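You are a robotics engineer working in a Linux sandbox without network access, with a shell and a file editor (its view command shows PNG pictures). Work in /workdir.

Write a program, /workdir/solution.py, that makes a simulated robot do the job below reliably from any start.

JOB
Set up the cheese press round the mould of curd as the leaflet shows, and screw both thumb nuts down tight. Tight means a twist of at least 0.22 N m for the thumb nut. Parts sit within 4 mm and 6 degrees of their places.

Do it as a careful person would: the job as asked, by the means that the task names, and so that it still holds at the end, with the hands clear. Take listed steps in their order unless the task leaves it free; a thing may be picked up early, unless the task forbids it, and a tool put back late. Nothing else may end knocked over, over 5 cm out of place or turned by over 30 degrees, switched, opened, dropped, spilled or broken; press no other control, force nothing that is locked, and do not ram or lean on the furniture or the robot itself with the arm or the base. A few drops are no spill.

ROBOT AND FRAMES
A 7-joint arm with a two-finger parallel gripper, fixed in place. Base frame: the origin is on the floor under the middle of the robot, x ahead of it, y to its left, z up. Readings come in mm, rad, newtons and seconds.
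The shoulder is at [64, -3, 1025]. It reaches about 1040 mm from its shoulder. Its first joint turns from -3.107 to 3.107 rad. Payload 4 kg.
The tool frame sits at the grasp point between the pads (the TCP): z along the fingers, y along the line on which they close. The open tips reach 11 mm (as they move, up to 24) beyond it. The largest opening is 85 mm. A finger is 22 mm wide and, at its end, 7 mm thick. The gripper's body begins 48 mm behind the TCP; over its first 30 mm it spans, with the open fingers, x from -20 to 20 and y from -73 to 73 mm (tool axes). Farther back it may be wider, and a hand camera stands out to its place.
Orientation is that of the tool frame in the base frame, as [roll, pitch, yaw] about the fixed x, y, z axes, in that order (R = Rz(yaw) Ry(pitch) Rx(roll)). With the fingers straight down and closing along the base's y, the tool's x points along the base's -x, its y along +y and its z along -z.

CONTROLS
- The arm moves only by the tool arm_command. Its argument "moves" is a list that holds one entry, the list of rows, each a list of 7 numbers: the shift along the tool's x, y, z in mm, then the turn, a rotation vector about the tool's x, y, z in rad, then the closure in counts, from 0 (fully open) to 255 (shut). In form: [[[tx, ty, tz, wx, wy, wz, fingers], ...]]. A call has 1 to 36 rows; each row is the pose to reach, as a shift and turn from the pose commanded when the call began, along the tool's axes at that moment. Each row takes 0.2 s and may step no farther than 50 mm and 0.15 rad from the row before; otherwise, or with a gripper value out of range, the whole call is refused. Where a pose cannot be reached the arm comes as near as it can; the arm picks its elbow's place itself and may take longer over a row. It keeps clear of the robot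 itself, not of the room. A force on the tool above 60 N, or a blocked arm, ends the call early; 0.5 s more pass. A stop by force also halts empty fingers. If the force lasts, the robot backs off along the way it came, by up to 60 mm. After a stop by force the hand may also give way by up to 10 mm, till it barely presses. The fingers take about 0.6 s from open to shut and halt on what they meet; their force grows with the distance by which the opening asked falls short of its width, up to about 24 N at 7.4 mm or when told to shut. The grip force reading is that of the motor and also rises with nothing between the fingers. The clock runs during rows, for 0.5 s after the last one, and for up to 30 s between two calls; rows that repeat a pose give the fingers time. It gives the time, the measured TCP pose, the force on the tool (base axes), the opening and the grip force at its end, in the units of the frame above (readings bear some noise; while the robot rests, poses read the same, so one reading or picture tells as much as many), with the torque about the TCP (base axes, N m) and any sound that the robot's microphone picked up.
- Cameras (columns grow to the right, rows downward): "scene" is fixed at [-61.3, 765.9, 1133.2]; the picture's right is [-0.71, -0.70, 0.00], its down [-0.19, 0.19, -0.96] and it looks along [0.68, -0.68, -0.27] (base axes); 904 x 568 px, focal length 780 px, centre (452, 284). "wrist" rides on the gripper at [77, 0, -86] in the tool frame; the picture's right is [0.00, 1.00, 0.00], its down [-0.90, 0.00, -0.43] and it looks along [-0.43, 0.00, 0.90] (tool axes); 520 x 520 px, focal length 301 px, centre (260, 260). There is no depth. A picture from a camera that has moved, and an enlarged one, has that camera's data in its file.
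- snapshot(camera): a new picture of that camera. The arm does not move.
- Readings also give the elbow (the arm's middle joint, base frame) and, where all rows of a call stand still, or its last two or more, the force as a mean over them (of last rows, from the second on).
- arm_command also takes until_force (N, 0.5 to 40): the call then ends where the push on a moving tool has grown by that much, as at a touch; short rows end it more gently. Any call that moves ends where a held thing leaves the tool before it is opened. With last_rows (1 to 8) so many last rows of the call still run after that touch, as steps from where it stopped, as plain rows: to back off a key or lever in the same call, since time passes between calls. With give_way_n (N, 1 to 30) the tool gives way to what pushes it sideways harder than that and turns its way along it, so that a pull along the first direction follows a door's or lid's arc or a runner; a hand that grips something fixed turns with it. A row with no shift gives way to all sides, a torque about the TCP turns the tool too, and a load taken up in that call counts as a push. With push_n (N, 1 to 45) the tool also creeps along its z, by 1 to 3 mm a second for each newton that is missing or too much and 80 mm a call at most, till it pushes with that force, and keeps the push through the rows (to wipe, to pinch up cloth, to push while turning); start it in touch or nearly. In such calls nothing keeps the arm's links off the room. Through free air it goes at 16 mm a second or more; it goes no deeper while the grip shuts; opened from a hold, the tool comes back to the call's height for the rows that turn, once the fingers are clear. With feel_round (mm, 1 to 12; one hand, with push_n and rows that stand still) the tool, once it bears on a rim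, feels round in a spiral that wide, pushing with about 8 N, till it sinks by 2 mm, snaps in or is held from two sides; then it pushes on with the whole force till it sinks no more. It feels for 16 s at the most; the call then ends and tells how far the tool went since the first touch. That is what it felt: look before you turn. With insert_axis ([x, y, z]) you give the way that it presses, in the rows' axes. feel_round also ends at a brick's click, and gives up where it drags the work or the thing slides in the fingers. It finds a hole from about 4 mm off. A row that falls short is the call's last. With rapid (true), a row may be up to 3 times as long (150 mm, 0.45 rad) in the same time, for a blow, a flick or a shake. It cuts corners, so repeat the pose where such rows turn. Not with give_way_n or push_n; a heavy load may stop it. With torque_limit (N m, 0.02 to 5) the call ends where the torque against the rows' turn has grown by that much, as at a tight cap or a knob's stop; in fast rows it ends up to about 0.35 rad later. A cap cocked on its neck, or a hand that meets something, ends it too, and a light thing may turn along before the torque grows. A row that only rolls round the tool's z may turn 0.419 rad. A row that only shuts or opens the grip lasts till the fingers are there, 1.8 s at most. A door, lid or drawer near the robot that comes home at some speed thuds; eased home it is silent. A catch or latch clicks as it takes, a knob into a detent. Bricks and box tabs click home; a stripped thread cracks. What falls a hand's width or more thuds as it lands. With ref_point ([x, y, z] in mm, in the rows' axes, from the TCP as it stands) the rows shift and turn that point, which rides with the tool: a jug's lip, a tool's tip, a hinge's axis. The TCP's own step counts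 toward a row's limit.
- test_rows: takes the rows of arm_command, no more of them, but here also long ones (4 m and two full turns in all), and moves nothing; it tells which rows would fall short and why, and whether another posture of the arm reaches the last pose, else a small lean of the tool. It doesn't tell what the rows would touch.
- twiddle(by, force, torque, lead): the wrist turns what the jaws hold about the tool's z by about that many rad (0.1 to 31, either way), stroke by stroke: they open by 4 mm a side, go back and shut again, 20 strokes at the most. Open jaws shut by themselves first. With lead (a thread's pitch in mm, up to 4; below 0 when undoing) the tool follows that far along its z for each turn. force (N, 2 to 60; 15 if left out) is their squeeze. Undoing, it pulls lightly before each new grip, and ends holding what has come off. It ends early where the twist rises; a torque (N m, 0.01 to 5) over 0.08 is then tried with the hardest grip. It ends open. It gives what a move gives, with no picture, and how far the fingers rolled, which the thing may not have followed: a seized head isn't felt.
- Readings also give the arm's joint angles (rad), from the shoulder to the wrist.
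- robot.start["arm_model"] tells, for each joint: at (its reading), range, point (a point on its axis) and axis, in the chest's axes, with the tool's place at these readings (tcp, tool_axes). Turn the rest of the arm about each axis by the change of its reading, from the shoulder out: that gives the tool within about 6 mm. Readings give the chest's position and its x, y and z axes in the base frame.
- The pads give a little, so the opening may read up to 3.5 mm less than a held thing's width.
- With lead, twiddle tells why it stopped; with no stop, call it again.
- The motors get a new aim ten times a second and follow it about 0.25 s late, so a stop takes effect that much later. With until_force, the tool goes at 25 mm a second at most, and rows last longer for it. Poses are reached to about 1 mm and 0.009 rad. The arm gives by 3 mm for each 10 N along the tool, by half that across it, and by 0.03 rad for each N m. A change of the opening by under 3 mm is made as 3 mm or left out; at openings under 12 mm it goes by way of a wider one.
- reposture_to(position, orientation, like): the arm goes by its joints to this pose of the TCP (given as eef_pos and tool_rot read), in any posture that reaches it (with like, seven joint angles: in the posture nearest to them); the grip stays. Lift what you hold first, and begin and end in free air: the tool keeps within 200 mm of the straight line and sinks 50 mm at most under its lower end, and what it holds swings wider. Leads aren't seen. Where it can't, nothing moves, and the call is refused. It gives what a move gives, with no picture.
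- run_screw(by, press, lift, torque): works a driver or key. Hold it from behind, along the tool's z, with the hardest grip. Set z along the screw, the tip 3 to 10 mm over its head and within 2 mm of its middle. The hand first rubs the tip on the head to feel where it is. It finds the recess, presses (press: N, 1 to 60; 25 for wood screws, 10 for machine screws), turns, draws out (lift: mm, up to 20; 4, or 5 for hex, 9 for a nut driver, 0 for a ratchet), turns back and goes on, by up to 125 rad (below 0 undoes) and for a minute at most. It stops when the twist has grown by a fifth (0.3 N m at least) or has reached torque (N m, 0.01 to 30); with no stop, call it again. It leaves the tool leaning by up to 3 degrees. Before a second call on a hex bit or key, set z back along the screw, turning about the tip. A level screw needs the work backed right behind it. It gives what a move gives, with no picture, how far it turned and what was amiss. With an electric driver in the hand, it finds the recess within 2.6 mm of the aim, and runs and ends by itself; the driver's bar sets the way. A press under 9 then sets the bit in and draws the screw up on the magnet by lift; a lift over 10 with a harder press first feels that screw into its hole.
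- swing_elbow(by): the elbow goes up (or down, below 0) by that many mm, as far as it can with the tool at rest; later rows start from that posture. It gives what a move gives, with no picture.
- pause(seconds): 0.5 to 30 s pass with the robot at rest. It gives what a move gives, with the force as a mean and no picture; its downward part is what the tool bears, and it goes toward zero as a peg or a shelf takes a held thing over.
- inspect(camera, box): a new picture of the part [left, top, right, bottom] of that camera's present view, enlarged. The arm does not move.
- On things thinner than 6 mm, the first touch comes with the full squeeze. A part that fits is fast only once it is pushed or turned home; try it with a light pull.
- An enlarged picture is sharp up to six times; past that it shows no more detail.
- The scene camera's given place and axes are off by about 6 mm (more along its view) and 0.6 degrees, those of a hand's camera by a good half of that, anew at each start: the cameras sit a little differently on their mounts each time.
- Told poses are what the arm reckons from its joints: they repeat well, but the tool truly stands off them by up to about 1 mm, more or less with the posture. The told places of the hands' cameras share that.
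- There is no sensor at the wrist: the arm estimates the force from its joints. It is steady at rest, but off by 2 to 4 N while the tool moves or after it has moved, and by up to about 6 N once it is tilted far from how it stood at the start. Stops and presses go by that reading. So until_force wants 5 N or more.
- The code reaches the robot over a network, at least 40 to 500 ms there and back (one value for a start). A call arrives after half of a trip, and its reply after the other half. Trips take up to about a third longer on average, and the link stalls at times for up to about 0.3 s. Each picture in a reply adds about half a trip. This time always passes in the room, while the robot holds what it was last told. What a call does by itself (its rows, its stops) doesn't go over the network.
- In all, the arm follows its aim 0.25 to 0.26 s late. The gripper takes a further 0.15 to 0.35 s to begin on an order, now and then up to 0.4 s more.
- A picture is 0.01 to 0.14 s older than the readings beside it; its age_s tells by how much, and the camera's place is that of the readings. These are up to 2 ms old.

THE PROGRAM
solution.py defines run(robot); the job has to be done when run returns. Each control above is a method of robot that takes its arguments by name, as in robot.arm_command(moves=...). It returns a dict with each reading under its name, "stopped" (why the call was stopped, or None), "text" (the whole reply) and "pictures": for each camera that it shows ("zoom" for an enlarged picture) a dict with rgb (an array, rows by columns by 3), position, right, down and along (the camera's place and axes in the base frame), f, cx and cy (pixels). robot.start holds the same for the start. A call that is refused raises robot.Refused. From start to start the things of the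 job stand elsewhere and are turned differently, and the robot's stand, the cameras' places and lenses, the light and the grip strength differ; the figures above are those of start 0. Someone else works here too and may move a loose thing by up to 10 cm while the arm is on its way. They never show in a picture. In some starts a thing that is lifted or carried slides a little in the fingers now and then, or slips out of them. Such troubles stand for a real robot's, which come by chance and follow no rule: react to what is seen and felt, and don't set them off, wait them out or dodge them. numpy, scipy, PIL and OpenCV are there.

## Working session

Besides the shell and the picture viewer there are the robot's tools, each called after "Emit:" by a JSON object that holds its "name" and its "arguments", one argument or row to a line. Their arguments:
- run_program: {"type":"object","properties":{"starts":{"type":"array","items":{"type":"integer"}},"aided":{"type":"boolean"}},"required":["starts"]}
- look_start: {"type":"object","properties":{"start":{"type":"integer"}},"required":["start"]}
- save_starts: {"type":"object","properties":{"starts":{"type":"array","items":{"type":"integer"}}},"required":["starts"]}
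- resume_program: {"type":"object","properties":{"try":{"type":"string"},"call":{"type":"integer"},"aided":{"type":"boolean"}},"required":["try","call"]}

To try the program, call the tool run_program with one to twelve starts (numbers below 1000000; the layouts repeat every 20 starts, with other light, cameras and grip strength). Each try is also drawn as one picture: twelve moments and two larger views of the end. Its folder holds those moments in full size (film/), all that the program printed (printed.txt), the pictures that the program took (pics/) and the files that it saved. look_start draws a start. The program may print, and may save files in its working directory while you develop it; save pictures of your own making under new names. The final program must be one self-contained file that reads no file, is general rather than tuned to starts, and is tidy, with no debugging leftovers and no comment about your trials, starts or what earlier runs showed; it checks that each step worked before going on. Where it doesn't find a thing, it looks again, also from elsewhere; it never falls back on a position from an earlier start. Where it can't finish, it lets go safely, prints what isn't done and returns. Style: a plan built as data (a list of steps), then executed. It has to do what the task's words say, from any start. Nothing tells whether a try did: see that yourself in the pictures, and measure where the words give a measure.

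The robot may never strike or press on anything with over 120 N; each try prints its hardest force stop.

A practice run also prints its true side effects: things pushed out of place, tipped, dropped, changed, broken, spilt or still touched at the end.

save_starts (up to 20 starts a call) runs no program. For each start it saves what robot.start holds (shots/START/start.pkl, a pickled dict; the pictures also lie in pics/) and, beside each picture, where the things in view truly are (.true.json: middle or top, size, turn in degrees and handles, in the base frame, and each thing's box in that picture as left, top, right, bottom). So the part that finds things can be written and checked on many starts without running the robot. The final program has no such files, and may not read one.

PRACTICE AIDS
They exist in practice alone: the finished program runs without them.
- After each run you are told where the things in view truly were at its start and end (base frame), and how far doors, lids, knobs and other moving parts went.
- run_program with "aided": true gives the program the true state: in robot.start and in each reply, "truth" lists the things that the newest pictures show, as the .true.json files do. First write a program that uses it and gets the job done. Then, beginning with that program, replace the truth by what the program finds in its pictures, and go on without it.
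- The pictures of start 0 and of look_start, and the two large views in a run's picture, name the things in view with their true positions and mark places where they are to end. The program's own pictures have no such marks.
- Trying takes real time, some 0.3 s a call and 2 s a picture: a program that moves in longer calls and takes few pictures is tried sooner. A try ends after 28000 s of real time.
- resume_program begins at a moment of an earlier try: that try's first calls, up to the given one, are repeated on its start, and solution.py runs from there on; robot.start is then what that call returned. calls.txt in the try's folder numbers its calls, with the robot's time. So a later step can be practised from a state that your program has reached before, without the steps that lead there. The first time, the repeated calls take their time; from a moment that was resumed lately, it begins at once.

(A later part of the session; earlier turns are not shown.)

Emit:
{"name": "run_program", "arguments": {
  "starts": [40,41,42,43,44,45,46,47,48,49,50,51]
}}

```text
start 40: the program ran to its end; ended at 581 s after 257 calls; force stops 0; side effects: none; picture: runs/025_start40/film.png
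truly, at the start (base frame, mm): cheese press base middle [619.0, 178.0, 848.0], turned -90.0 degrees; gauge post middle [573.0, -189.0, 782.0], turned -105.0 degrees; whey pan middle [656.0, 407.0, 749.0], turned 170.0 degrees; cheese mould middle [485.0, 371.0, 776.0], turned 168.0 degrees; follower disc middle [653.0, -60.0, 753.0], turned 46.0 degrees; pusher block middle [495.0, -157.0, 760.0], turned 106.0 degrees; dark press bar middle [438.0, 156.0, 749.0], turned -96.0 degrees; pale top bar middle [507.0, 129.0, 748.0], turned -90.0 degrees; brass spring seat middle [437.0, -72.0, 745.0], turned 82.0 degrees; coil spring middle [725.0, 26.0, 758.0], turned 30.0 degrees; brass spring seat middle [558.0, -101.0, 745.0], turned -103.0 degrees; coil spring middle [487.0, -73.0, 758.0], turned 9.0 degrees; thumb nut middle [721.0, -165.0, 750.0], turned -151.0 degrees; thumb nut middle [502.0, -242.0, 750.0], turned -138.0 degrees; leaflet middle [917.0, 208.0, 873.0], turned -80.0 degrees
truly, at the end (base frame, mm): cheese press base middle [619.0, 178.0, 848.0], turned -90.0 degrees; gauge post middle [573.0, -189.0, 782.0], turned -105.0 degrees; whey pan middle [620.0, 179.0, 775.0], turned -99.0 degrees; cheese mould middle [620.0, 179.0, 806.0], turned -149.0 degrees; follower disc middle [620.0, 179.0, 832.0], turned 46.0 degrees; pusher block middle [620.0, 179.0, 847.0], turned 91.0 degrees; dark press bar middle [439.0, 156.0, 757.0], turned -109.0 degrees; pale top bar middle [507.0, 129.0, 748.0], turned -90.0 degrees; brass spring seat middle [437.0, -72.0, 745.0], turned 82.0 degrees; coil spring middle [725.0, 26.0, 758.0], turned 30.0 degrees; brass spring seat middle [558.0, -101.0, 745.0], turned -103.0 degrees; coil spring middle [487.0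, -73.0, 758.0], turned 9.0 degrees; thumb nut middle [721.0, -165.0, 750.0], turned -151.0 degrees; thumb nut middle [502.0, -242.0, 750.0], turned -138.0 degrees; salve tin middle [830.0, -245.0, 749.0], turned 90.0 degrees
truly, parts that move: green mailer right lid wing turns from 90 (shut) to 0 (open) degrees: 0 at the start, 0 to 0 on the way, 0 at the end
dark bar: the part slipped out of the fingers
dark bar: the dark bar was not found
dark bar: the dark bar was not found
dark bar: the dark bar was not found
dark bar: the dark bar was not found
Not done: dark bar, post, seat 1, seat 2, spring 1, spring 2, pale bar, nut 1, nut 2, tightening of the nuts

start 41: the program ran to its end; ended at 933 s after 527 calls; force stops 0; side effects: none; picture: runs/025_start41/film.png
truly, at the start (base frame, mm): cheese press base middle [649.0, 269.0, 848.0], turned -101.0 degrees; gauge post middle [514.0, 47.0, 782.0], turned -116.0 degrees; whey pan middle [695.0, 535.0, 749.0], turned 170.0 degrees; cheese mould middle [493.0, 556.0, 776.0], turned -16.0 degrees; follower disc middle [751.0, 3.0, 753.0], turned 93.0 degrees; pusher block middle [576.0, -133.0, 760.0], turned 146.0 degrees; dark press bar middle [448.0, 327.0, 749.0], turned -93.0 degrees; pale top bar middle [516.0, 247.0, 748.0], turned -88.0 degrees; brass spring seat middle [850.0, -26.0, 745.0], turned -32.0 degrees; coil spring middle [743.0, 93.0, 758.0], turned 95.0 degrees; brass spring seat middle [460.0, 52.0, 745.0], turned -12.0 degrees; coil spring middle [407.0, 164.0, 758.0], turned 62.0 degrees; thumb nut middle [502.0, -45.0, 750.0], turned 101.0 degrees; thumb nut middle [583.0, 63.0, 750.0], turned 73.0 degrees
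truly, at the end (base frame, mm): cheese press base middle [649.0, 269.0, 848.0], turned -101.0 degrees; gauge post middle [649.0, 270.0, 917.0], turned -97.0 degrees; whey pan middle [648.0, 269.0, 775.0], turned 165.0 degrees; cheese mould middle [649.0, 270.0, 806.0], turned 47.0 degrees; follower disc middle [649.0, 270.0, 832.0], turned 82.0 degrees; pusher block middle [648.0, 270.0, 847.0], turned 165.0 degrees; dark press bar middle [649.0, 269.0, 876.0], turned -101.0 degrees; pale top bar middle [648.0, 268.0, 939.0], turned -101.0 degrees; brass spring seat middle [666.0, 352.0, 890.0], turned -12.0 degrees; coil spring middle [633.0, 185.0, 913.0], turned 146.0 degrees; brass spring seat middle [632.0, 186.0, 890.0], turned 126.0 degrees; coil spring middle [666.0, 352.0, 913.0], turned -9.0 degrees; thumb nut middle [618.0, 954.0, 360.0], turned 114.0 degrees; thumb nut middle [632.0, 186.0, 964.0], turned 92.0 degrees; leaflet middle [915.0, 367.0, 873.0], turned -80.0 degrees
truly, parts that move: green mailer tuck flap turns from 90 (shut) to 0 (open) degrees: -0 at the start, -0 to -0 on the way, -0 at the end; green mailer right lid wing turns from 90 (shut) to 0 (open) degrees: 0 at the start, 0 to 0 on the way, 0 at the end; green mailer right back ear turns from 90 (shut) to 0 (open) degrees: 0 at the start, 0 to 0 on the way, 0 at the end
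tightening of the nuts: a nut is not on its rod
tightening of the nuts: a nut is not on its rod
tightening of the nuts: a nut is not on its rod
tightening of the nuts: a nut is not on its rod
tightening of the nuts: a nut is not on its rod
Not done: tightening of the nuts

start 42: the program ran to its end; ended at 783 s after 416 calls; force stops 0; side effects: none; picture: runs/025_start42/film.png
truly, at the start (base frame, mm): cheese press base middle [579.0, 103.0, 848.0], turned -89.0 degrees; gauge post middle [542.0, -239.0, 782.0], turned -110.0 degrees; whey pan middle [621.0, 370.0, 749.0], turned -90.0 degrees; cheese mould middle [431.0, 316.0, 776.0], turned -114.0 degrees; follower disc middle [574.0, -124.0, 753.0], turned -166.0 degrees; pusher block middle [679.0, -165.0, 760.0], turned 4.0 degrees; dark press bar middle [388.0, 112.0, 749.0], turned -92.0 degrees; pale top bar middle [462.0, 100.0, 748.0], turned -90.0 degrees; brass spring seat middle [439.0, -162.0, 745.0], turned -165.0 degrees; coil spring middle [610.0, 276.0, 758.0], turned 179.0 degrees; brass spring seat middle [418.0, -48.0, 745.0], turned -5.0 degrees; coil spring middle [604.0, -301.0, 758.0], turned -175.0 degrees; thumb nut middle [366.0, -113.0, 750.0], turned 124.0 degrees; thumb nut middle [517.0, -296.0, 750.0], turned -30.0 degrees; leaflet middle [838.0, 21.0, 873.0], turned -86.0 degrees
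truly, at the end (base frame, mm): cheese press base middle [579.0, 103.0, 848.0], turned -89.0 degrees; gauge post middle [579.0, 101.0, 918.0], turned -64.0 degrees; whey pan middle [580.0, 104.0, 775.0], turned -45.0 degrees; cheese mould middle [580.0, 104.0, 806.0], turned -65.0 degrees; follower disc middle [581.0, 103.0, 832.0], turned -150.0 degrees; pusher block middle [581.0, 104.0, 847.0], turned 49.0 degrees; dark press bar middle [580.0, 103.0, 877.0], turned 91.0 degrees; pale top bar middle [462.0, 100.0, 748.0], turned -90.0 degrees; brass spring seat middle [457.0, -160.0, 745.0], turned -150.0 degrees; coil spring middle [610.0, 276.0, 758.0], turned 179.0 degrees; brass spring seat middle [580.0, 18.0, 888.0], turned -10.0 degrees; coil spring middle [604.0, -301.0, 758.0], turned -175.0 degrees; thumb nut middle [366.0, -113.0, 750.0], turned 124.0 degrees; thumb nut middle [517.0, -296.0, 750.0], turned -30.0 degrees
truly, parts that move: green mailer right lid wing turns from 90 (shut) to 0 (open) degrees: 0 at the start, 0 to 0 on the way, 0 at the end
seat 1: the fingers missed the seat
seat 2: the fingers missed the seat
seat 2: the fingers missed the seat
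seat 2: the arm stopped: stopped in row 1: the held thing left the tool; the commanded pose is now the measured one
seat 2: the fingers missed the seat
seat 2: the fingers missed the seat
Not done: seat 2, spring 1, spring 2, pale bar, nut 1, nut 2, tightening of the nuts

start 43: the program ran to its end; ended at 1145 s after 454 calls; force stops 0; side effects: none; picture: runs/025_start43/film.png
truly, at the start (base frame, mm): cheese press base middle [672.0, 153.0, 848.0], turned -89.0 degrees; gauge post middle [705.0, -135.0, 782.0], turned -56.0 degrees; whey pan middle [682.0, 423.0, 749.0], turned 69.0 degrees; cheese mould middle [492.0, 330.0, 776.0], turned -19.0 degrees; follower disc middle [708.0, -39.0, 753.0], turned 69.0 degrees; pusher block middle [617.0, -210.0, 760.0], turned -103.0 degrees; dark press bar middle [433.0, 123.0, 749.0], turned -94.0 degrees; pale top bar middle [553.0, 152.0, 748.0], turned -90.0 degrees; brass spring seat middle [452.0, -119.0, 745.0], turned -106.0 degrees; coil spring middle [580.0, -64.0, 758.0], turned -160.0 degrees; brass spring seat middle [534.0, -135.0, 745.0], turned 65.0 degrees; coil spring middle [409.0, -43.0, 758.0], turned -59.0 degrees; thumb nut middle [545.0, -13.0, 750.0], turned -171.0 degrees; thumb nut middle [761.0, -171.0, 750.0], turned 94.0 degrees; salve tin middle [830.0, -245.0, 749.0], turned 90.0 degrees
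truly, at the end (base frame, mm): cheese press base middle [672.0, 154.0, 848.0], turned -89.0 degrees; gauge post middle [672.0, 154.0, 917.0], turned -25.0 degrees; whey pan middle [673.0, 154.0, 775.0], turned -169.0 degrees; cheese mould middle [673.0, 154.0, 805.0], turned 27.0 degrees; follower disc middle [674.0, 153.0, 831.0], turned 112.0 degrees; pusher block middle [674.0, 154.0, 846.0], turned -87.0 degrees; dark press bar middle [672.0, 154.0, 875.0], turned -89.0 degrees; pale top bar middle [672.0, 154.0, 938.0], turned -89.0 degrees; brass spring seat middle [671.0, 239.0, 888.0], turned -15.0 degrees; coil spring middle [675.0, 69.0, 912.0], turned -72.0 degrees; brass spring seat middle [674.0, 69.0, 890.0], turned -113.0 degrees; coil spring middle [671.0, 239.0, 911.0], turned -126.0 degrees; thumb nut middle [674.0, 69.0, 956.0], turned -154.0 degrees; thumb nut middle [671.0, 239.0, 955.0], turned 161.0 degrees; leaflet middle [908.0, 169.0, 873.0], turned -96.0 degrees
truly, parts that move: green mailer right lid wing turns from 90 (shut) to 0 (open) degrees: 0 at the start, 0 to 0 on the way, 0 at the end
The press is set up and both nuts are tight.

start 44: the program ran to its end; ended at 610 s after 378 calls; force stops 0; side effects: none; picture: runs/025_start44/film.png
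truly, at the start (base frame, mm): cheese press base middle [687.0, 240.0, 848.0], turned -81.0 degrees; gauge post middle [582.0, -74.0, 782.0], turned -125.0 degrees; whey pan middle [717.0, 492.0, 749.0], turned -111.0 degrees; cheese mould middle [530.0, 491.0, 776.0], turned 33.0 degrees; follower disc middle [741.0, 34.0, 753.0], turned -146.0 degrees; pusher block middle [499.0, -127.0, 760.0], turned 31.0 degrees; dark press bar middle [488.0, 278.0, 749.0], turned -96.0 degrees; pale top bar middle [554.0, 242.0, 748.0], turned -91.0 degrees; brass spring seat middle [607.0, 6.0, 745.0], turned -84.0 degrees; coil spring middle [745.0, -100.0, 758.0], turned 73.0 degrees; brass spring seat middle [604.0, -180.0, 745.0], turned -117.0 degrees; coil spring middle [518.0, 112.0, 758.0], turned 91.0 degrees; thumb nut middle [502.0, -55.0, 750.0], turned -112.0 degrees; thumb nut middle [543.0, 29.0, 750.0], turned 94.0 degrees
truly, at the end (base frame, mm): cheese press base middle [687.0, 240.0, 848.0], turned -81.0 degrees; gauge post middle [687.0, 240.0, 917.0], turned -86.0 degrees; whey pan middle [686.0, 240.0, 775.0], turned 171.0 degrees; cheese mould middle [687.0, 240.0, 806.0], turned 76.0 degrees; pusher block middle [687.0, 241.0, 847.0], turned 70.0 degrees; dark press bar middle [687.0, 240.0, 876.0], turned -81.0 degrees; pale top bar middle [554.0, 242.0, 748.0], turned -91.0 degrees; brass spring seat middle [700.0, 157.0, 890.0], turned -134.0 degrees; coil spring middle [703.0, 71.0, 749.0], turned 27.0 degrees; brass spring seat middle [674.0, 324.0, 890.0], turned -34.0 degrees; coil spring middle [701.0, 157.0, 913.0], turned 87.0 degrees; thumb nut middle [502.0, -55.0, 750.0], turned -112.0 degrees; thumb nut middle [543.0, 29.0, 750.0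], turned 94.0 degrees; leaflet middle [526.0, -465.0, 873.0], turned 90.0 degrees; green mailer right lid wing middle [754.0, -343.0, 741.0], turned to 0.0 degrees (shut 90.0, open 0.0)
truly, parts that move: green mailer right lid wing turns from 90 (shut) to 0 (open) degrees: 0 at the start, 0 to 0 on the way, 0 at the end; green mailer tuck flap turns from 90 (shut) to 0 (open) degrees: -0 at the start, -0 to -0 on the way, -0 at the end
spring 2: the part slipped out of the fingers
spring 2: the spring could not be stood up
spring 2: the spring could not be stood up
spring 2: the spring could not be stood up
spring 2: the spring could not be stood up
Not done: spring 2, pale bar, nut 1, nut 2, tightening of the nuts

start 45: the program ran to its end; ended at 1284 s after 532 calls; force stops 0; side effects: none; picture: runs/025_start45/film.png
truly, at the start (base frame, mm): cheese press base middle [647.0, 268.0, 848.0], turned -104.0 degrees; gauge post middle [584.0, 11.0, 782.0], turned -119.0 degrees; whey pan middle [691.0, 490.0, 749.0], turned -100.0 degrees; cheese mould middle [506.0, 500.0, 776.0], turned 148.0 degrees; follower disc middle [712.0, -136.0, 753.0], turned 172.0 degrees; pusher block middle [539.0, -162.0, 760.0], turned -108.0 degrees; dark press bar middle [441.0, 224.0, 749.0], turned 93.0 degrees; pale top bar middle [512.0, 250.0, 748.0], turned -90.0 degrees; brass spring seat middle [425.0, 57.0, 745.0], turned 88.0 degrees; coil spring middle [737.0, 4.0, 758.0], turned 18.0 degrees; brass spring seat middle [699.0, 78.0, 745.0], turned -135.0 degrees; coil spring middle [489.0, 63.0, 758.0], turned 170.0 degrees; thumb nut middle [527.0, -16.0, 750.0], turned -36.0 degrees; thumb nut middle [638.0, 42.0, 750.0],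 turned 69.0 degrees
truly, at the end (base frame, mm): cheese press base middle [646.0, 269.0, 848.0], turned -103.0 degrees; gauge post middle [646.0, 270.0, 917.0], turned -88.0 degrees; whey pan middle [646.0, 268.0, 775.0], turned -129.0 degrees; cheese mould middle [646.0, 268.0, 805.0], turned -167.0 degrees; follower disc middle [647.0, 268.0, 831.0], turned 174.0 degrees; pusher block middle [646.0, 268.0, 846.0], turned -1.0 degrees; dark press bar middle [646.0, 270.0, 875.0], turned 76.0 degrees; pale top bar middle [646.0, 269.0, 938.0], turned -103.0 degrees; brass spring seat middle [665.0, 352.0, 889.0], turned 134.0 degrees; coil spring middle [666.0, 352.0, 912.0], turned 53.0 degrees; brass spring seat middle [626.0, 187.0, 889.0], turned -163.0 degrees; coil spring middle [627.0, 186.0, 911.0], turned 174.0 degrees; thumb nut middle [665.0, 352.0, 956.0], turned -64.0 degrees; thumb nut middle [626.0, 187.0, 955.0], turned 156.0 degrees
truly, parts that move: green mailer tuck flap turns from 90 (shut) to 0 (open) degrees: -0 at the start, -0 to -0 on the way, -0 at the end; green mailer right lid wing turns from 90 (shut) to 0 (open) degrees: 0 at the start, 0 to 0 on the way, 0 at the end; green mailer right back ear turns from 90 (shut) to 0 (open) degrees: 0 at the start, 0 to 0 on the way, 0 at the end
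block: the block is not where it was seen
The press is set up and both nuts are tight.

start 46: the program ran to its end; ended at 1676 s after 782 calls; force stops 0; side effects: none; picture: runs/025_start46/film.png
truly, at the start (base frame, mm): cheese press base middle [706.0, 161.0, 848.0], turned 103.0 degrees; gauge post middle [637.0, -108.0, 782.0], turned -104.0 degrees; whey pan middle [725.0, 402.0, 749.0], turned -86.0 degrees; cheese mould middle [535.0, 410.0, 776.0], turned -180.0 degrees; follower disc middle [762.0, -43.0, 753.0], turned -96.0 degrees; pusher block middle [765.0, -142.0, 760.0], turned -46.0 degrees; dark press bar middle [505.0, 81.0, 749.0], turned -86.0 degrees; pale top bar middle [562.0, 150.0, 748.0], turned -90.0 degrees; brass spring seat middle [548.0, -84.0, 745.0], turned -138.0 degrees; coil spring middle [452.0, 15.0, 758.0], turned -155.0 degrees; brass spring seat middle [484.0, -138.0, 745.0], turned 175.0 degrees; coil spring middle [742.0, -251.0, 758.0], turned 3.0 degrees; thumb nut middle [628.0, -41.0, 750.0], turned 145.0 degrees; thumb nut middle [571.0, -157.0, 750.0], turned 88.0 degrees
truly, at the end (base frame, mm): cheese press base middle [705.0, 159.0, 848.0], turned 102.0 degrees; gauge post middle [703.0, 160.0, 917.0], turned -77.0 degrees; whey pan middle [704.0, 160.0, 775.0], turned -119.0 degrees; cheese mould middle [704.0, 160.0, 805.0], turned -109.0 degrees; follower disc middle [704.0, 159.0, 831.0], turned -38.0 degrees; pusher block middle [703.0, 159.0, 846.0], turned -20.0 degrees; dark press bar middle [704.0, 159.0, 875.0], turned -78.0 degrees; pale top bar middle [704.0, 160.0, 938.0], turned -78.0 degrees; brass spring seat middle [722.0, 77.0, 890.0], turned -32.0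 degrees; coil spring middle [722.0, 76.0, 912.0], turned -40.0 degrees; brass spring seat middle [687.0, 242.0, 888.0], turned 133.0 degrees; coil spring middle [688.0, 243.0, 911.0], turned 49.0 degrees; thumb nut middle [722.0, 76.0, 956.0], turned 157.0 degrees; thumb nut middle [687.0, 243.0, 955.0], turned 111.0 degrees
truly, parts that move: green mailer right lid wing turns from 90 (shut) to 0 (open) degrees: 0 at the start, 0 to 0 on the way, 0 at the end
seat 1: the part slipped out of the fingers
seat 1: the part slipped out of the fingers
seat 1: the part slipped out of the fingers
seat 1: the seat 1 does not go into its place
seat 2: the part slipped out of the fingers
The press is set up and both nuts are tight.

start 47: the program ran to its end; ended at 531 s after 289 calls; force stops 0; side effects: none; picture: runs/025_start47/film.png
truly, at the start (base frame, mm): cheese press base middle [663.0, 281.0, 848.0], turned -93.0 degrees; gauge post middle [696.0, 54.0, 782.0], turned -63.0 degrees; whey pan middle [703.0, 514.0, 749.0], turned -25.0 degrees; cheese mould middle [482.0, 443.0, 776.0], turned -7.0 degrees; follower disc middle [738.0, -34.0, 753.0], turned -64.0 degrees; pusher block middle [526.0, -67.0, 760.0], turned -126.0 degrees; dark press bar middle [419.0, 222.0, 749.0], turned -92.0 degrees; pale top bar middle [507.0, 189.0, 748.0], turned -92.0 degrees; brass spring seat middle [645.0, -144.0, 745.0], turned -66.0 degrees; coil spring middle [633.0, 20.0, 758.0], turned 9.0 degrees; brass spring seat middle [776.0, 159.0, 745.0], turned -7.0 degrees; coil spring middle [698.0, 121.0, 758.0], turned 48.0 degrees; thumb nut middle [581.0, 107.0, 750.0], turned 60.0 degrees; thumb nut middle [448.0, 27.0, 750.0],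 turned 140.0 degrees
truly, at the end (base frame, mm): cheese press base middle [653.0, 298.0, 848.0], turned -87.0 degrees; gauge post middle [653.0, 298.0, 917.0], turned -28.0 degrees; whey pan middle [652.0, 297.0, 775.0], turned -9.0 degrees; cheese mould middle [653.0, 296.0, 806.0], turned 58.0 degrees; follower disc middle [653.0, 297.0, 832.0], turned -59.0 degrees; pusher block middle [653.0, 296.0, 847.0], turned -76.0 degrees; dark press bar middle [653.0, 298.0, 876.0], turned -87.0 degrees; pale top bar middle [507.0, 189.0, 748.0], turned -92.0 degrees; brass spring seat middle [648.0, 382.0, 890.0], turned 33.0 degrees; coil spring middle [633.0, 20.0, 758.0], turned 9.0 degrees; brass spring seat middle [657.0, 213.0, 890.0], turned 16.0 degrees; thumb nut middle [581.0, 107.0, 750.0], turned 60.0 degrees; thumb nut middle [448.0, 27.0, 750.0], turned 140.0 degrees
truly, parts that move: green mailer tuck flap turns from 90 (shut) to 0 (open) degrees: -0 at the start, -0 to -0 on the way, -0 at the end; green mailer right lid wing turns from 90 (shut) to 0 (open) degrees: 0 at the start, 0 to 0 on the way, 0 at the end
seat 2: the part slipped out of the fingers
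seat 2: the arm stopped: stopped in row 12: the arm was blocked; the commanded pose is now the measured one
seat 2: the arm stopped: stopped in row 12: the arm was blocked; the commanded pose is now the measured one
seat 2: the arm stopped: stopped in row 8: the held thing left the tool; the commanded pose is now the measured one
seat 2: the seat 2 was not found
Not done: seat 2, spring 1, spring 2, pale bar, nut 1, nut 2, tightening of the nuts

start 48: the program ran to its end; ended at 654 s after 305 calls; force stops 0; side effects: none; picture: runs/025_start48/film.png
truly, at the start (base frame, mm): cheese press base middle [631.0, 236.0, 848.0], turned -95.0 degrees; gauge post middle [588.0, -45.0, 782.0], turned -78.0 degrees; whey pan middle [696.0, 484.0, 749.0], turned -99.0 degrees; cheese mould middle [538.0, 460.0, 776.0], turned 153.0 degrees; follower disc middle [713.0, -28.0, 753.0], turned -137.0 degrees; pusher block middle [689.0, -142.0, 760.0], turned -5.0 degrees; dark press bar middle [434.0, 315.0, 749.0], turned -90.0 degrees; pale top bar middle [503.0, 249.0, 748.0], turned -88.0 degrees; brass spring seat middle [852.0, 39.0, 745.0], turned -19.0 degrees; coil spring middle [687.0, 386.0, 758.0], turned 55.0 degrees; brass spring seat middle [562.0, 26.0, 745.0], turned -75.0 degrees; coil spring middle [436.0, -15.0, 758.0], turned 117.0 degrees; thumb nut middle [442.0, 136.0, 750.0], turned -162.0 degrees; thumb nut middle [513.0, -63.0, 750.0], turned -43.0 degrees
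truly, at the end (base frame, mm): cheese press base middle [631.0, 236.0, 848.0], turned -95.0 degrees; gauge post middle [616.0, 234.0, 920.0], turned -61.0 degrees; whey pan middle [631.0, 237.0, 775.0], turned -88.0 degrees; cheese mould middle [632.0, 236.0, 806.0], turned -153.0 degrees; pusher block middle [631.0, 237.0, 847.0], turned 6.0 degrees; dark press bar middle [631.0, 236.0, 876.0], turned -95.0 degrees; pale top bar middle [503.0, 249.0, 748.0], turned -88.0 degrees; brass spring seat middle [852.0, 39.0, 745.0], turned -19.0 degrees; coil spring middle [687.0, 386.0, 758.0], turned 55.0 degrees; brass spring seat middle [562.0, 26.0, 745.0], turned -75.0 degrees; coil spring middle [436.0, -15.0, 758.0], turned 117.0 degrees; thumb nut middle [442.0, 136.0, 750.0], turned -162.0 degrees; thumb nut middle [513.0, -63.0, 750.0], turned -43.0 degrees; leaflet middle [476.0, -465.0, 873.0], turned 90.0 degrees; green mailer right lid wing middle [704.0, -343.0, 741.0], turned to 0.0 degrees (shut 90.0, open 0.0); salve tin middle [830.0, -145.0, 749.0], turned 90.0 degrees
truly, parts that move: green mailer tuck flap turns from 90 (shut) to 0 (open) degrees: -0 at the start, -0 to -0 on the way, -0 at the end; green mailer right lid wing turns from 90 (shut) to 0 (open) degrees: 0 at the start, 0 to 0 on the way, 0 at the end
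post: the post did not stay in its place
post: the post was not found
post: the post was not found
post: the post was not found
post: the post was not found
Not done: post, seat 1, seat 2, spring 1, spring 2, pale bar, nut 1, nut 2, tightening of the nuts

start 49: the program ran to its end; ended at 1300 s after 526 calls; force stops 0; side effects: none; picture: runs/025_start49/film.png
truly, at the start (base frame, mm): cheese press base middle [644.0, 117.0, 848.0], turned -98.0 degrees; gauge post middle [635.0, -182.0, 782.0], turned -57.0 degrees; whey pan middle [665.0, 350.0, 749.0], turned -95.0 degrees; cheese mould middle [509.0, 349.0, 776.0], turned -153.0 degrees; follower disc middle [668.0, -283.0, 753.0], turned -125.0 degrees; pusher block middle [550.0, -163.0, 760.0], turned 55.0 degrees; dark press bar middle [441.0, 110.0, 749.0], turned -92.0 degrees; pale top bar middle [512.0, 66.0, 748.0], turned -93.0 degrees; brass spring seat middle [623.0, -102.0, 745.0], turned -147.0 degrees; coil spring middle [421.0, -81.0, 758.0], turned 75.0 degrees; brass spring seat middle [575.0, -46.0, 745.0], turned 83.0 degrees; coil spring middle [465.0, -77.0, 758.0], turned 125.0 degrees; thumb nut middle [702.0, -83.0, 750.0], turned -43.0 degrees; thumb nut middle [837.0, -131.0, 750.0], turned -120.0 degrees; salve tin middle [830.0, -295.0, 749.0], turned 90.0 degrees; leaflet middle [890.0, 136.0, 873.0], turned -90.0 degrees
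truly, at the end (base frame, mm): cheese press base middle [643.0, 117.0, 848.0], turned -98.0 degrees; gauge post middle [643.0, 117.0, 916.0], turned -35.0 degrees; whey pan middle [644.0, 118.0, 775.0], turned -28.0 degrees; cheese mould middle [644.0, 118.0, 805.0], turned -115.0 degrees; follower disc middle [645.0, 118.0, 831.0], turned -103.0 degrees; pusher block middle [644.0, 119.0, 846.0], turned 107.0 degrees; dark press bar middle [643.0, 117.0, 875.0], turned -99.0 degrees; pale top bar middle [644.0, 117.0, 938.0], turned -98.0 degrees; brass spring seat middle [656.0, 201.0, 889.0], turned 159.0 degrees; coil spring middle [657.0, 202.0, 912.0], turned 112.0 degrees; brass spring seat middle [632.0, 33.0, 888.0], turned 98.0 degrees; coil spring middle [633.0, 32.0, 911.0], turned 134.0 degrees; thumb nut middle [631.0, 33.0, 955.0], turned 26.0 degrees; thumb nut middle [656.0, 201.0, 956.0], turned -112.0 degrees; leaflet middle [890.0, 136.0, 873.0], turned -90.0 degrees
truly, parts that move: green mailer right lid wing turns from 90 (shut) to 0 (open) degrees: 0 at the start, 0 to 0 on the way, 0 at the end
seat 1: the seat is not where it was seen
The press is set up and both nuts are tight.

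start 50: the program ran to its end; ended at 878 s after 520 calls; force stops 0; side effects: none; picture: runs/025_start50/film.png
truly, at the start (base frame, mm): cheese press base middle [590.0, 100.0, 848.0], turned -90.0 degrees; gauge post middle [610.0, -227.0, 782.0], turned -97.0 degrees; whey pan middle [656.0, 363.0, 749.0], turned -64.0 degrees; cheese mould middle [463.0, 345.0, 776.0], turned 70.0 degrees; follower disc middle [686.0, -98.0, 753.0], turned -156.0 degrees; pusher block middle [404.0, -247.0, 760.0], turned -147.0 degrees; dark press bar middle [389.0, 148.0, 749.0], turned -87.0 degrees; pale top bar middle [447.0, 164.0, 748.0], turned -90.0 degrees; brass spring seat middle [532.0, -322.0, 745.0], turned -33.0 degrees; coil spring middle [714.0, 6.0, 758.0], turned -99.0 degrees; brass spring seat middle [424.0, -100.0, 745.0], turned -2.0 degrees; coil spring middle [555.0, -37.0, 758.0], turned 93.0 degrees; thumb nut middle [474.0, -193.0, 750.0], turned -170.0 degrees; thumb nut middle [704.0, -221.0, 750.0], turned -127.0 degrees
truly, at the end (base frame, mm): cheese press base middle [590.0, 100.0, 848.0], turned -90.0 degrees; gauge post middle [589.0, 96.0, 919.0], turned 34.0 degrees; whey pan middle [591.0, 100.0, 775.0], turned 27.0 degrees; cheese mould middle [591.0, 101.0, 806.0], turned 117.0 degrees; follower disc middle [591.0, 101.0, 832.0], turned -126.0 degrees; pusher block middle [591.0, 101.0, 847.0], turned -117.0 degrees; dark press bar middle [589.0, 100.0, 877.0], turned 90.0 degrees; pale top bar middle [447.0, 164.0, 748.0], turned -90.0 degrees; brass spring seat middle [544.0, -349.0, 745.0], turned -28.0 degrees; brass spring seat middle [590.0, 14.0, 885.0], turned 40.0 degrees; coil spring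 middle [555.0, -37.0, 758.0], turned 93.0 degrees; thumb nut middle [474.0, -193.0, 750.0], turned -170.0 degrees; thumb nut middle [704.0, -221.0, 750.0], turned -127.0 degrees; green mailer right lid wing middle [654.0, -493.0, 741.0], turned to 0.0 degrees (shut 90.0, open 0.0); leaflet middle [426.0, -615.0, 873.0], turned 90.0 degrees; salve tin middle [780.0, -295.0, 749.0], turned 90.0 degrees
truly, parts that move: green mailer right lid wing turns from 90 (shut) to 0 (open) degrees: 0 at the start, 0 to 0 on the way, 0 at the end
post: the part slipped out of the fingers
seat 1: the fingers missed the seat
seat 1: the part slipped out of the fingers
seat 2: the fingers missed the seat
seat 2: the fingers missed the seat
seat 2: the fingers missed the seat
seat 2: the fingers missed the seat
seat 2: the fingers missed the seat
Not done: seat 2, spring 1, spring 2, pale bar, nut 1, nut 2, tightening of the nuts

start 51: the program ran to its end; ended at 755 s after 360 calls; force stops 0; side effects: none; picture: runs/025_start51/film.png
truly, at the start (base frame, mm): cheese press base middle [642.0, 148.0, 848.0], turned -103.0 degrees; gauge post middle [578.0, -166.0, 782.0], turned -116.0 degrees; whey pan middle [775.0, 396.0, 749.0], turned -163.0 degrees; cheese mould middle [499.0, 400.0, 776.0], turned -150.0 degrees; follower disc middle [697.0, -55.0, 753.0], turned 171.0 degrees; pusher block middle [696.0, -155.0, 760.0], turned -160.0 degrees; dark press bar middle [432.0, 138.0, 749.0], turned 88.0 degrees; pale top bar middle [494.0, 154.0, 748.0], turned -94.0 degrees; brass spring seat middle [619.0, -30.0, 745.0], turned 79.0 degrees; coil spring middle [456.0, -20.0, 758.0], turned -103.0 degrees; brass spring seat middle [490.0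, -160.0, 745.0], turned 162.0 degrees; coil spring middle [612.0, -110.0, 758.0], turned 45.0 degrees; thumb nut middle [522.0, -66.0, 750.0], turned 134.0 degrees; thumb nut middle [685.0, -258.0, 750.0], turned 108.0 degrees
truly, at the end (base frame, mm): cheese press base middle [642.0, 148.0, 848.0], turned -103.0 degrees; gauge post middle [624.0, 145.0, 919.0], turned 111.0 degrees; whey pan middle [643.0, 148.0, 775.0], turned -174.0 degrees; cheese mould middle [643.0, 147.0, 806.0], turned -132.0 degrees; pusher block middle [644.0, 147.0, 847.0], turned 172.0 degrees; dark press bar middle [642.0, 148.0, 876.0], turned 77.0 degrees; pale top bar middle [491.0, 154.0, 748.0], turned -95.0 degrees; brass spring seat middle [619.0, -30.0, 745.0], turned 79.0 degrees; coil spring middle [456.0, -20.0, 758.0], turned -103.0 degrees; brass spring seat middle [490.0, -160.0, 745.0], turned 162.0 degrees; coil spring middle [612.0, -110.0, 758.0], turned 45.0 degrees; thumb nut middle [522.0, -66.0, 750.0], turned 134.0 degrees; thumb nut middle [685.0, -258.0, 750.0], turned 108.0 degrees; salve tin middle [830.0, -245.0, 749.0], turned 90.0 degrees
truly, parts that move: green mailer right lid wing turns from 90 (shut) to 0 (open) degrees: 0 at the start, 0 to 0 on the way, 0 at the end; green mailer right inner wall turns from 90 (shut) to 0 (open) degrees: 0 at the start, 0 to 0 on the way, 0 at the end
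post: the post did not stay in its place
post: the post did not stay in its place
post: the post was not found
post: the post was not found
post: the post was not found
Not done: post, seat 1, seat 2, spring 1, spring 2, pale bar, nut 1, nut 2, tightening of the nuts
```

```bash
cd /workdir/dev && python3 sm.py 025 42 46 47 50 | sed -E 's/ +/ /g' | grep -v "exam#" | cut -c1-165 | head -90
```

```text
025_start42 blocked {'dark bar': 1, 'seat 1': 1} repost 11 tw 
 c119 follower: fit#20 put follower moved [0.5 0.2 4.7] deg [ 0.3 0.9 -0.0] 0.83/0.61/0.34 
 c204 seat 1: TROUBLE pick the fingers missed the seat
 c228 seat 1: survey 7 clutter 1563 missing []
 c267 seat 2: TROUBLE pick the fingers missed the seat
 c299 seat 2: survey 6 clutter 1563 missing []
 c308 seat 2: TROUBLE pick the fingers missed the seat
 c332 seat 2: survey 6 clutter 1563 missing []
 c340 seat 2: stop stopped in row 1: the held thing left the tool; the commanded pose is [444.2, -165.7, 773.8] F [1.1, -0.6, 0.0] w 0.0
 c340 seat 2: TROUBLE pick the arm stopped: stopped in row 1: the held thing left the tool; the commanded pose is now the measured one
 c371 seat 2: survey 6 clutter 1563 missing []
 c380 seat 2: TROUBLE pick the fingers missed the seat
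 c404 seat 2: survey 6 clutter 1563 missing []
 c414 seat 2: TROUBLE pick the fingers missed the seat
 end 782.5s c416 real 766
025_start46 blocked {'seat 1': 12, 'spring 1': 4} repost 16 tw 15.0 15.0 15.0 15.0 12.3T 7.2T 0.0T 0.0T
 c198 seat 1: stop stopped in row 1: the held thing left the tool; the commanded pose is [545.2, -74.1, 776.4] F [0.8, 0.4, 0.2] w 0.0
 c198 seat 1: TROUBLE pick the part slipped out of the fingers
 c228 seat 1: survey 7 clutter 1195 missing []
 c239 seat 1: stop stopped in row 7: the held thing left the tool; the commanded pose is [560.2, -77.6, 934.7] F [0.9, 0.6, -2.2] w 0.0
 c239 seat 1: SOUND heard: thud
 c239 seat 1: TROUBLE insert the part slipped out of the fingers
 c275 seat 1: survey 7 clutter 1195 missing []
 c286 seat 1: stop stopped in row 1: the held thing left the tool; the commanded pose is [558.1, -73.1, 777.4] F [0.3, -0.6, -1.9] w 0.0
 c286 seat 1: TROUBLE pick the part slipped out of the fingers
 c317 seat 1: survey 7 clutter 1195 missing []
 c338 seat 1: fit#54 measure_hold seat moved [-2.3 0.2 2.8] deg [ 0.1 -9.2 0.0] 0.74/0.58/0.46 
 c412 seat 1: TROUBLE insert the seat 1 does not go into its place
 c412 seat 1: set down at [558.9 -88.5 740.0]
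 c449 seat 1: survey 7 clutter 1195 missing []
 c483 seat 2: stop stopped in row 9: the held thing left the tool; the commanded pose is [555.6, 27.5, 1020.9] F [1.9, 0.3, -0.9] w 0.0
 c483 seat 2: SOUND heard: thud
 c483 seat 2: TROUBLE insert the part slipped out of the fingers
 c512 seat 2: survey 6 clutter 1194 missing []
 c547 spring 1: fit#105 measure_hold spring moved [-3.8 0.0 4.2] deg [-0.0 0.0 0.0] 0.63/0.61/0.38 
 c554 spring 1: fit#108 measure_hold spring moved [-2.5 -0.0 2.7] deg [-0.4 -4.0 -0.0] 0.58/0.64/0.41 
 c561 spring 1: fit#111 measure_hold spring moved [ 1.3 0.6 -2.5] deg [ 0.0 -4.6 0.0] 0.58/0.64/0.42 
 c575 spring 1: fit#117 measure_hold spring moved [ 3.0 -0.2 -4.5] deg [-0.3 -0.8 0.0] 0.48/0.67/0.40 
 end 1676.5s c782 real 2143
025_start47 blocked {} repost 7 tw 
 c232 seat 2: TROUBLE lower the part slipped out of the fingers
 c233 seat 2: stop stopped in row 12: the arm was blocked; the commanded pose is now the [658.9, 369.1, 967.7] F [1.8, 3.0, -9.1] w 9.0
 c234 seat 2: stop stopped in row 12: the arm was blocked; the commanded pose is now the [659.1, 372.6, 971.5] F [2.1, 4.0, -7.8] w 9.3
 c235 seat 2: stop stopped in row 8: the held thing left the tool; the commanded pose is [639.5, 356.1, 1062.6] F [0.9, -0.3, 0.5] w 0.0
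 c288 seat 2: survey 5 clutter 1528 missing ['seat']
 c288 seat 2: TROUBLE put the seat 2 was not found
 end 531.0s c289 real 658
025_start50 blocked {} repost 16 tw 
 c153 dark bar: fit#30 measure_hold dark bar moved [-0.0 -0.4 4.4] deg [-0.1 -2.3 0.0] 0.72/0.62/0.26 
 c166 dark bar: fit#35 put dark bar moved [ 1.5 0.6 -4.7] deg [-1.2 1.4 0.0] 0.79/0.66/0.46 
 c178 post: stop stopped in row 10: the held thing left the tool; the commanded pose is [595.6, -16.4, 1066.8] F [0.6, 0.7, -0.2] w 0.0
 c178 post: SOUND heard: thud
 c178 post: TROUBLE insert the part slipped out of the fingers
 c207 post: survey 8 clutter 1423 missing []
 c219 post: set down at [ 619.5 -104.1 740.0]
 c265 seat 1: TROUBLE pick the fingers missed the seat
 c296 seat 1: survey 7 clutter 1423 missing []
 c308 seat 1: stop stopped in row 4: the held thing left the tool; the commanded pose is [424.2, -95.9, 864.8] F [0.3, 0.8, 0.3] w 0.0
 c308 seat 1: TROUBLE insert the part slipped out of the fingers
 c336 seat 1: survey 7 clutter 1423 missing []
 c368 seat 2: TROUBLE pick the fingers missed the seat
 c400 seat 2: survey 6 clutter 1423 missing []
 c409 seat 2: TROUBLE pick the fingers missed the seat
 c433 seat 2: survey 6 clutter 1423 missing []
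 c442 seat 2: TROUBLE pick the fingers missed the seat
 c474 seat 2: survey 6 clutter 1423 missing []
 c484 seat 2: TROUBLE pick the fingers missed the seat
 c508 seat 2: survey 6 clutter 1423 missing []
 c518 seat 2: TROUBLE pick the fingers missed the seat
 end 877.6s c520 real 853
```

```bash
cd /workdir/dev && awk '/== seat 1/{p=1} p{print}' ../runs/025_start42/log.txt | sed -E 's/ +/ /g' | grep -v exam | cut -c1-150 | head -14; awk '$1>=196 && $1<=205' ../runs/025_start42/joints.txt | cut -c1-150; grep -h -A1 "== seat" ../runs/025_start*/log.txt | grep grip | sed -E 's/.*grip //' | tr '\n' ';'; echo; grep -h -A1 "== seat" ../runs/022_start*/log.txt | grep grip | sed -E 's/.*grip //' | cut -c1-20| tr '\n' ';'; echo; grep -n -A8 "^def grip_pose" bak/p5_steps.py; grep -n '"seat": Grip' bak/p5_steps.py
```

```text
[ 376.6 c195] == seat 1
[ 376.6 c195] grip lean 0.42 roll 1.2 tipped 0 at [418.5 -47.8]
[ 385.9 c199] fit#47 confirm seat moved [-0.5 -1.4 0.0] deg [0.0 0.0 0.0] 0.87/0.59/0.54 
[ 391.5 c202] fit#48 confirm seat moved [-0.1 0.4 0.0] deg [0.0 0.0 0.0] 0.85/0.55/0.53 
[ 395.4 c204] TROUBLE pick the fingers missed the seat
[ 414.7 c215] reposture_to [0.522, 0.04, -0.155, 1.772, 0.325, 1.007, -0.805] []
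[ 432.4 c228] survey 7 clutter 1563 missing []
[ 432.4 c228] == seat 1
[ 432.4 c228] grip lean 0.42 roll 1.5 tipped 0 at [423.8 -43.4]
[ 442.9 c232] fit#49 confirm seat moved [ 0.0 -0.5 0.0] deg [0.0 0.0 0.0] 0.88/0.61/0.53 
[ 448.4 c235] fit#50 confirm seat moved [ 0.4 -0.3 0.0] deg [0.0 0.0 0.0] 0.83/0.51/0.52 
[ 458.3 c242] fit#51 measure_hold seat moved [ 0.6 -0.1 -0.3] deg [ 0.0 0.1 -0.0] 0.79/0.47/0.50 
[ 458.3 c242] fit#52 measure_goal base moved [ 0.8 -0.5 0.0] deg [0.0 0.0 0.0] 0.68/0.28/0.02 0.73/0.34/0.32 
[ 458.3 c242] fit#53 measure_goal rod moved [ 0.2 -0.0 0.0] deg [0.0 0.0 0.0] 0.74/0.17/0.32 
196 arm_command seat 1 [520.2, 124.3, 1013.9] [0.649, 0.099, 0.26, 2.093, 0.539, 0.394, -0.815] [-0.5, -0.3, -3.7] 40.4
197 arm_command seat 1 [413.6, -57.4, 1013.8] [-0.503, 0.134, 0.023, 1.918, -0.469, 1.138, 1.784] [0.6, -1.3, -0.6] 40.4
198 arm_command seat 1 [413.6, -56.7, 853.4] [-0.618, 0.438, -0.126, 2.176, -0.653, 0.63, 2.103] [2.4, -1.0, 0.9] 40.4
200 arm_command seat 1 [413.3, -58.1, 853.5] [-0.621, 0.436, -0.124, 2.175, -0.651, 0.632, 2.107] [2.0, -0.4, 0.2] 40.4
201 arm_command seat 1 [413.6, -58.0, 768.4] [-0.728, 0.689, -0.278, 2.225, -0.799, 0.342, 2.33] [1.1, 0.1, -0.7] 40.4
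203 arm_command seat 1 [414.6, -59.3, 773.1] [-0.728, 0.675, -0.272, 2.225, -0.796, 0.351, 2.325] [-0.2, -2.6, 10.6] 0.0
204 arm_command seat 1 [414.6, -59.0, 773.3] [-0.73, 0.675, -0.276, 2.225, -0.796, 0.351, 2.325] [1.4, -1.0, -0.1] 40.0
205 arm_command seat 1 [412.8, -58.0, 1004.0] [-0.611, 0.145, -0.096, 1.941, -0.459, 1.093, 1.785] [1.1, -1.4, -0.9] 40.0
lean 0.42 roll -1.2 tipped 0 at [459.7  53.3];lean 0.42 roll -0.5 tipped 0 at [848.7 -24.4];lean 0.42 roll 1.2 tipped 0 at [418.5 -47.8];lean 0.42 roll 1.5 tipped 0 at [423.8 -43.4];lean 0.42 roll 1.2 tipped 0 at [ 439.5 -162.1];lean 0.42 roll 1.2 tipped 0 at [ 444.3 -158.0];lean 0.42 roll 1.2 tipped 0 at [ 450.1 -155.6];lean 0.42 roll -1.2 tipped 0 at [ 453.2 -149.5];lean 0.42 roll -1.2 tipped 0 at [ 455.3 -154.1];lean 0.42 roll -1.3 tipped 0 at [ 534.9 -134.6];lean 0.42 roll -1.3 tipped 0 at [ 452.2 -118.3];lean 0.42 roll 1.0 tipped 0 at [606.5   8.1];lean 0.42 roll -1.0 tipped 0 at [ 603.2 -178.6];lean 0.42 roll 1.2 tipped 0 at [700.3  77.7];lean 0.42 roll -1.2 tipped 0 at [426.4  56.2];lean 0.42 roll -1.2 tipped 0 at [548.3 -84.7];lean 0.42 roll -1.2 tipped 0 at [562.0 -87.2];lean 0.42 roll -0.9 tipped 0 at [563.1 -82.9];lean 0.42 roll -1.2 tipped 0 at [558.6 -88.7];lean 0.42 roll -1.2 tipped 0 at [558.3 -87.5];lean 0.42 roll 1.1 tipped 0 at [ 484.1 -138.4];lean 0.42 roll 1.1 tipped 0 at [560.5 -18.1];lean 0.42 roll 0.6 tipped 0 at [776.3 160.2];lean 0.42 roll -0.8 tipped 0 at [ 645.0 -144.0];lean -0.25 roll -0.4 tipped 0 at [573.6 -44.5];lean -0.25 roll -1.5 tipped 0 at [623.5 -26.0];lean 0.42 roll 1.0 tipped 0 at [ 622.2 -100.2];lean 0.42 roll -1.3 tipped 0 at [423.7 -98.3];lean 0.42 roll -1.3 tipped 0 at [ 425.2 -104.7];lean 0.42 roll 1.3 tipped 0 at [436.4 -77.1];lean 0.42 roll -1.0 tipped 0 at [ 532.3 -320.9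];lean 0.42 roll -1.0 tipped 0 at [ 534.1 -327.0];lean 0.42 roll -1.0 tipped 0 at [ 536.8 -331.6];lean 0.42 roll -1.0 tipped 0 at [ 538.1 -337.3];lean 0.42 roll -1.0 tipped 0 at [ 541.1 -343.1];
lean 0.42 roll 1.2 a;lean 0.42 roll 1.2 a;lean 0.42 roll 1.1 a;lean 0.42 roll 1.1 a;lean 0.42 roll -1.0 ;lean 0.42 roll 0.8 a;lean 0.42 roll -0.8 ;lean 0.42 roll 1.9 a;lean 0.42 roll 2.3 a;lean 0.42 roll -1.3 ;lean 0.42 roll 1.3 a;lean 0.42 roll -1.0 ;lean 0.42 roll 0.6 a;lean 0.42 roll 1.2 a;lean 0.42 roll 1.2 a;lean 0.42 roll 0.9 a;lean 0.42 roll 0.8 a;lean 0.42 roll 1.0 a;lean 0.42 roll -0.9 ;lean 0.42 roll -1.2 ;lean 0.42 roll 1.2 a;
32:def grip_pose(kind, lean, side=0):
33-    """The pose of the tool in the frame of an upright part."""
34-    grip, R = GRIPS[kind], attitude(0, lean)
35-    middle = (grip.low + grip.high) / 2
36-    beyond = (middle - grip.low - 11 * abs(np.sin(lean))) / np.cos(lean)
37-    return Pose(side * grip.offset * Y + middle * Z + (beyond - fingertip(grip.width)) * R[:, 2], R)
38-
39-
40-def spun(pose, angle):
15:    "seat": Grip(40, 28, 2.5, 10),
```

```bash
cd /workdir/dev && awk '/    def pick/{p=1} /    def let_go/{p=0} p' ../runs/022_start22/solution.py | head -50; grep -n -A7 "^def grip_pose\|^def fingertip" ../runs/022_start22/solution.py; grep -n '"seat": Grip' ../runs/022_start22/solution.py; for s in 22 24 27 29 30; do awk '$3=="seat" && $4=="1" {print}' ../runs/022_start$s/joints.txt | sed -n 3,7p | cut -c1-140 | sed -E 's/\] \[.*\] \[/] [/'; echo; done | head -24
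```

```text
    def pick(self, part, grip, spin):
        arm, bench, size = self.arm, self.bench, GRIPS[part.kind]
        part.pose = spun(part.pose, spin)
        arm.fingers(size.opening)
        bench.travel((part.pose @ grip).shifted(HOVER * Z))
        view = arm.look()
        self.confirm(view, part, 6)
        for other in bench.loose:
            rating = bench.rate([view], other)
            if np.linalg.norm(other.middle - part.middle) < 200 and rating.seen > 0.3 and rating.edges < 0.12:
                raise Trouble(f"the {other.kind} has been moved")
        arm.move((part.pose @ grip).shifted(HOVER * Z))
        if arm.move(part.pose @ grip, 5, TOUCH):
            raise Trouble(f"the fingers met something at the {part.kind}")
        self.confirm(arm.look(part.middle, part.shape.radius + 8), part, 3)
        if np.linalg.norm((part.pose @ grip).p - arm.tool.p) > 1:
            arm.move(part.pose @ grip)
        arm.fingers(0)
        if not max(size.width - 4, 1.5) < arm.width < size.width + 3:
            arm.fingers(size.opening)
            raise Trouble(f"the fingers missed the {part.kind}")
        ideal, seen = grip.inverse(), arm.tool.inverse() @ part.pose
        bench.hold = Pose(np.array([seen.p[0], ideal.p[1], seen.p[2]]), ideal.R)
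        bench.held, arm.held_width, self.origin = part, arm.width, part.pose
        bench.loose.remove(part)
        arm.rise(8)

219:def fingertip(opening):
220-    """How far the fingertips reach beyond the TCP."""
221-    return float(np.sqrt(57.5 ** 2 - (opening / 2 - 5.5) ** 2) - 33)
222-
223-
224-def finger_boxes(opening):
225-    """The fingers and their links, in the tool frame."""
226-    y, z = opening / 2, fingertip(opening)
--
887:def grip_pose(kind, lean, side=0):
888-    """The pose of the tool in the frame of an upright part."""
889-    grip, R = GRIPS[kind], attitude(0, lean)
890-    middle = (grip.low + grip.high) / 2
891-    beyond = (middle - grip.low - 11 * abs(np.sin(lean))) / np.cos(lean)
892-    return Pose(side * grip.offset * Y + middle * Z + (beyond - fingertip(grip.width)) * R[:, 2], R)
893-
894-
870:    "seat": Grip(40, 28, 2.5, 10),
221 arm_command seat 1 [412.1, -56.7, 853.6] [-2.5, 0.8, -0.6] 40.3
223 arm_command seat 1 [413.2, -57.3, 853.9] [-2.2, 0.8, -0.7] 40.3
224 arm_command seat 1 [413.4, -57.6, 768.7] [-0.8, -0.7, 0.4] 40.3
226 arm_command seat 1 [413.4, -58.1, 770.0] [-0.9, -0.9, 2.7] 27.4
227 arm_command seat 1 [413.4, -58.1, 770.0] [-0.9, -0.7, 2.8] 27.4

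213 arm_command seat 1 [602.7, -1.4, 853.2] [-1.8, 0.5, 2.4] 40.9
215 arm_command seat 1 [602.1, -2.1, 852.9] [-1.3, 0.9, 2.2] 40.9
216 arm_command seat 1 [602.0, -1.5, 768.7] [-0.9, 0.9, 1.4] 40.5
218 arm_command seat 1 [602.7, -2.5, 770.0] [-0.6, 0.7, 3.4] 27.2
219 arm_command seat 1 [602.7, -2.5, 770.0] [-0.5, 0.7, 3.4] 27.2

212 arm_command seat 1 [773.1, 150.6, 853.9] [0.2, -0.3, -0.5] 40.6
214 arm_command seat 1 [772.9, 150.5, 854.0] [0.3, 0.1, -0.7] 40.6
215 arm_command seat 1 [773.4, 150.6, 768.2] [-0.4, -0.3, -0.7] 40.6
217 arm_command seat 1 [773.4, 150.4, 768.5] [-0.3, -0.5, -0.6] 27.7
218 arm_command seat 1 [773.4, 150.4, 768.5] [-0.2, -0.6, -0.5] 27.7

193 arm_command seat 1 [577.0, -56.7, 852.9] [1.1, 1.1, 0.5] 39.6
195 arm_command seat 1 [578.2, -57.1, 853.8] [0.7, 1.0, 0.9] 39.6
196 arm_command seat 1 [577.6, -56.7, 768.3] [0.0, 0.9, 1.7] 39.6
198 arm_command seat 1 [577.9, -56.7, 769.1] [-0.2, 0.4, 3.2] 27.2
199 arm_command seat 1 [577.9, -56.7, 769.1] [0.1, 0.1, 3.2] 27.2
```

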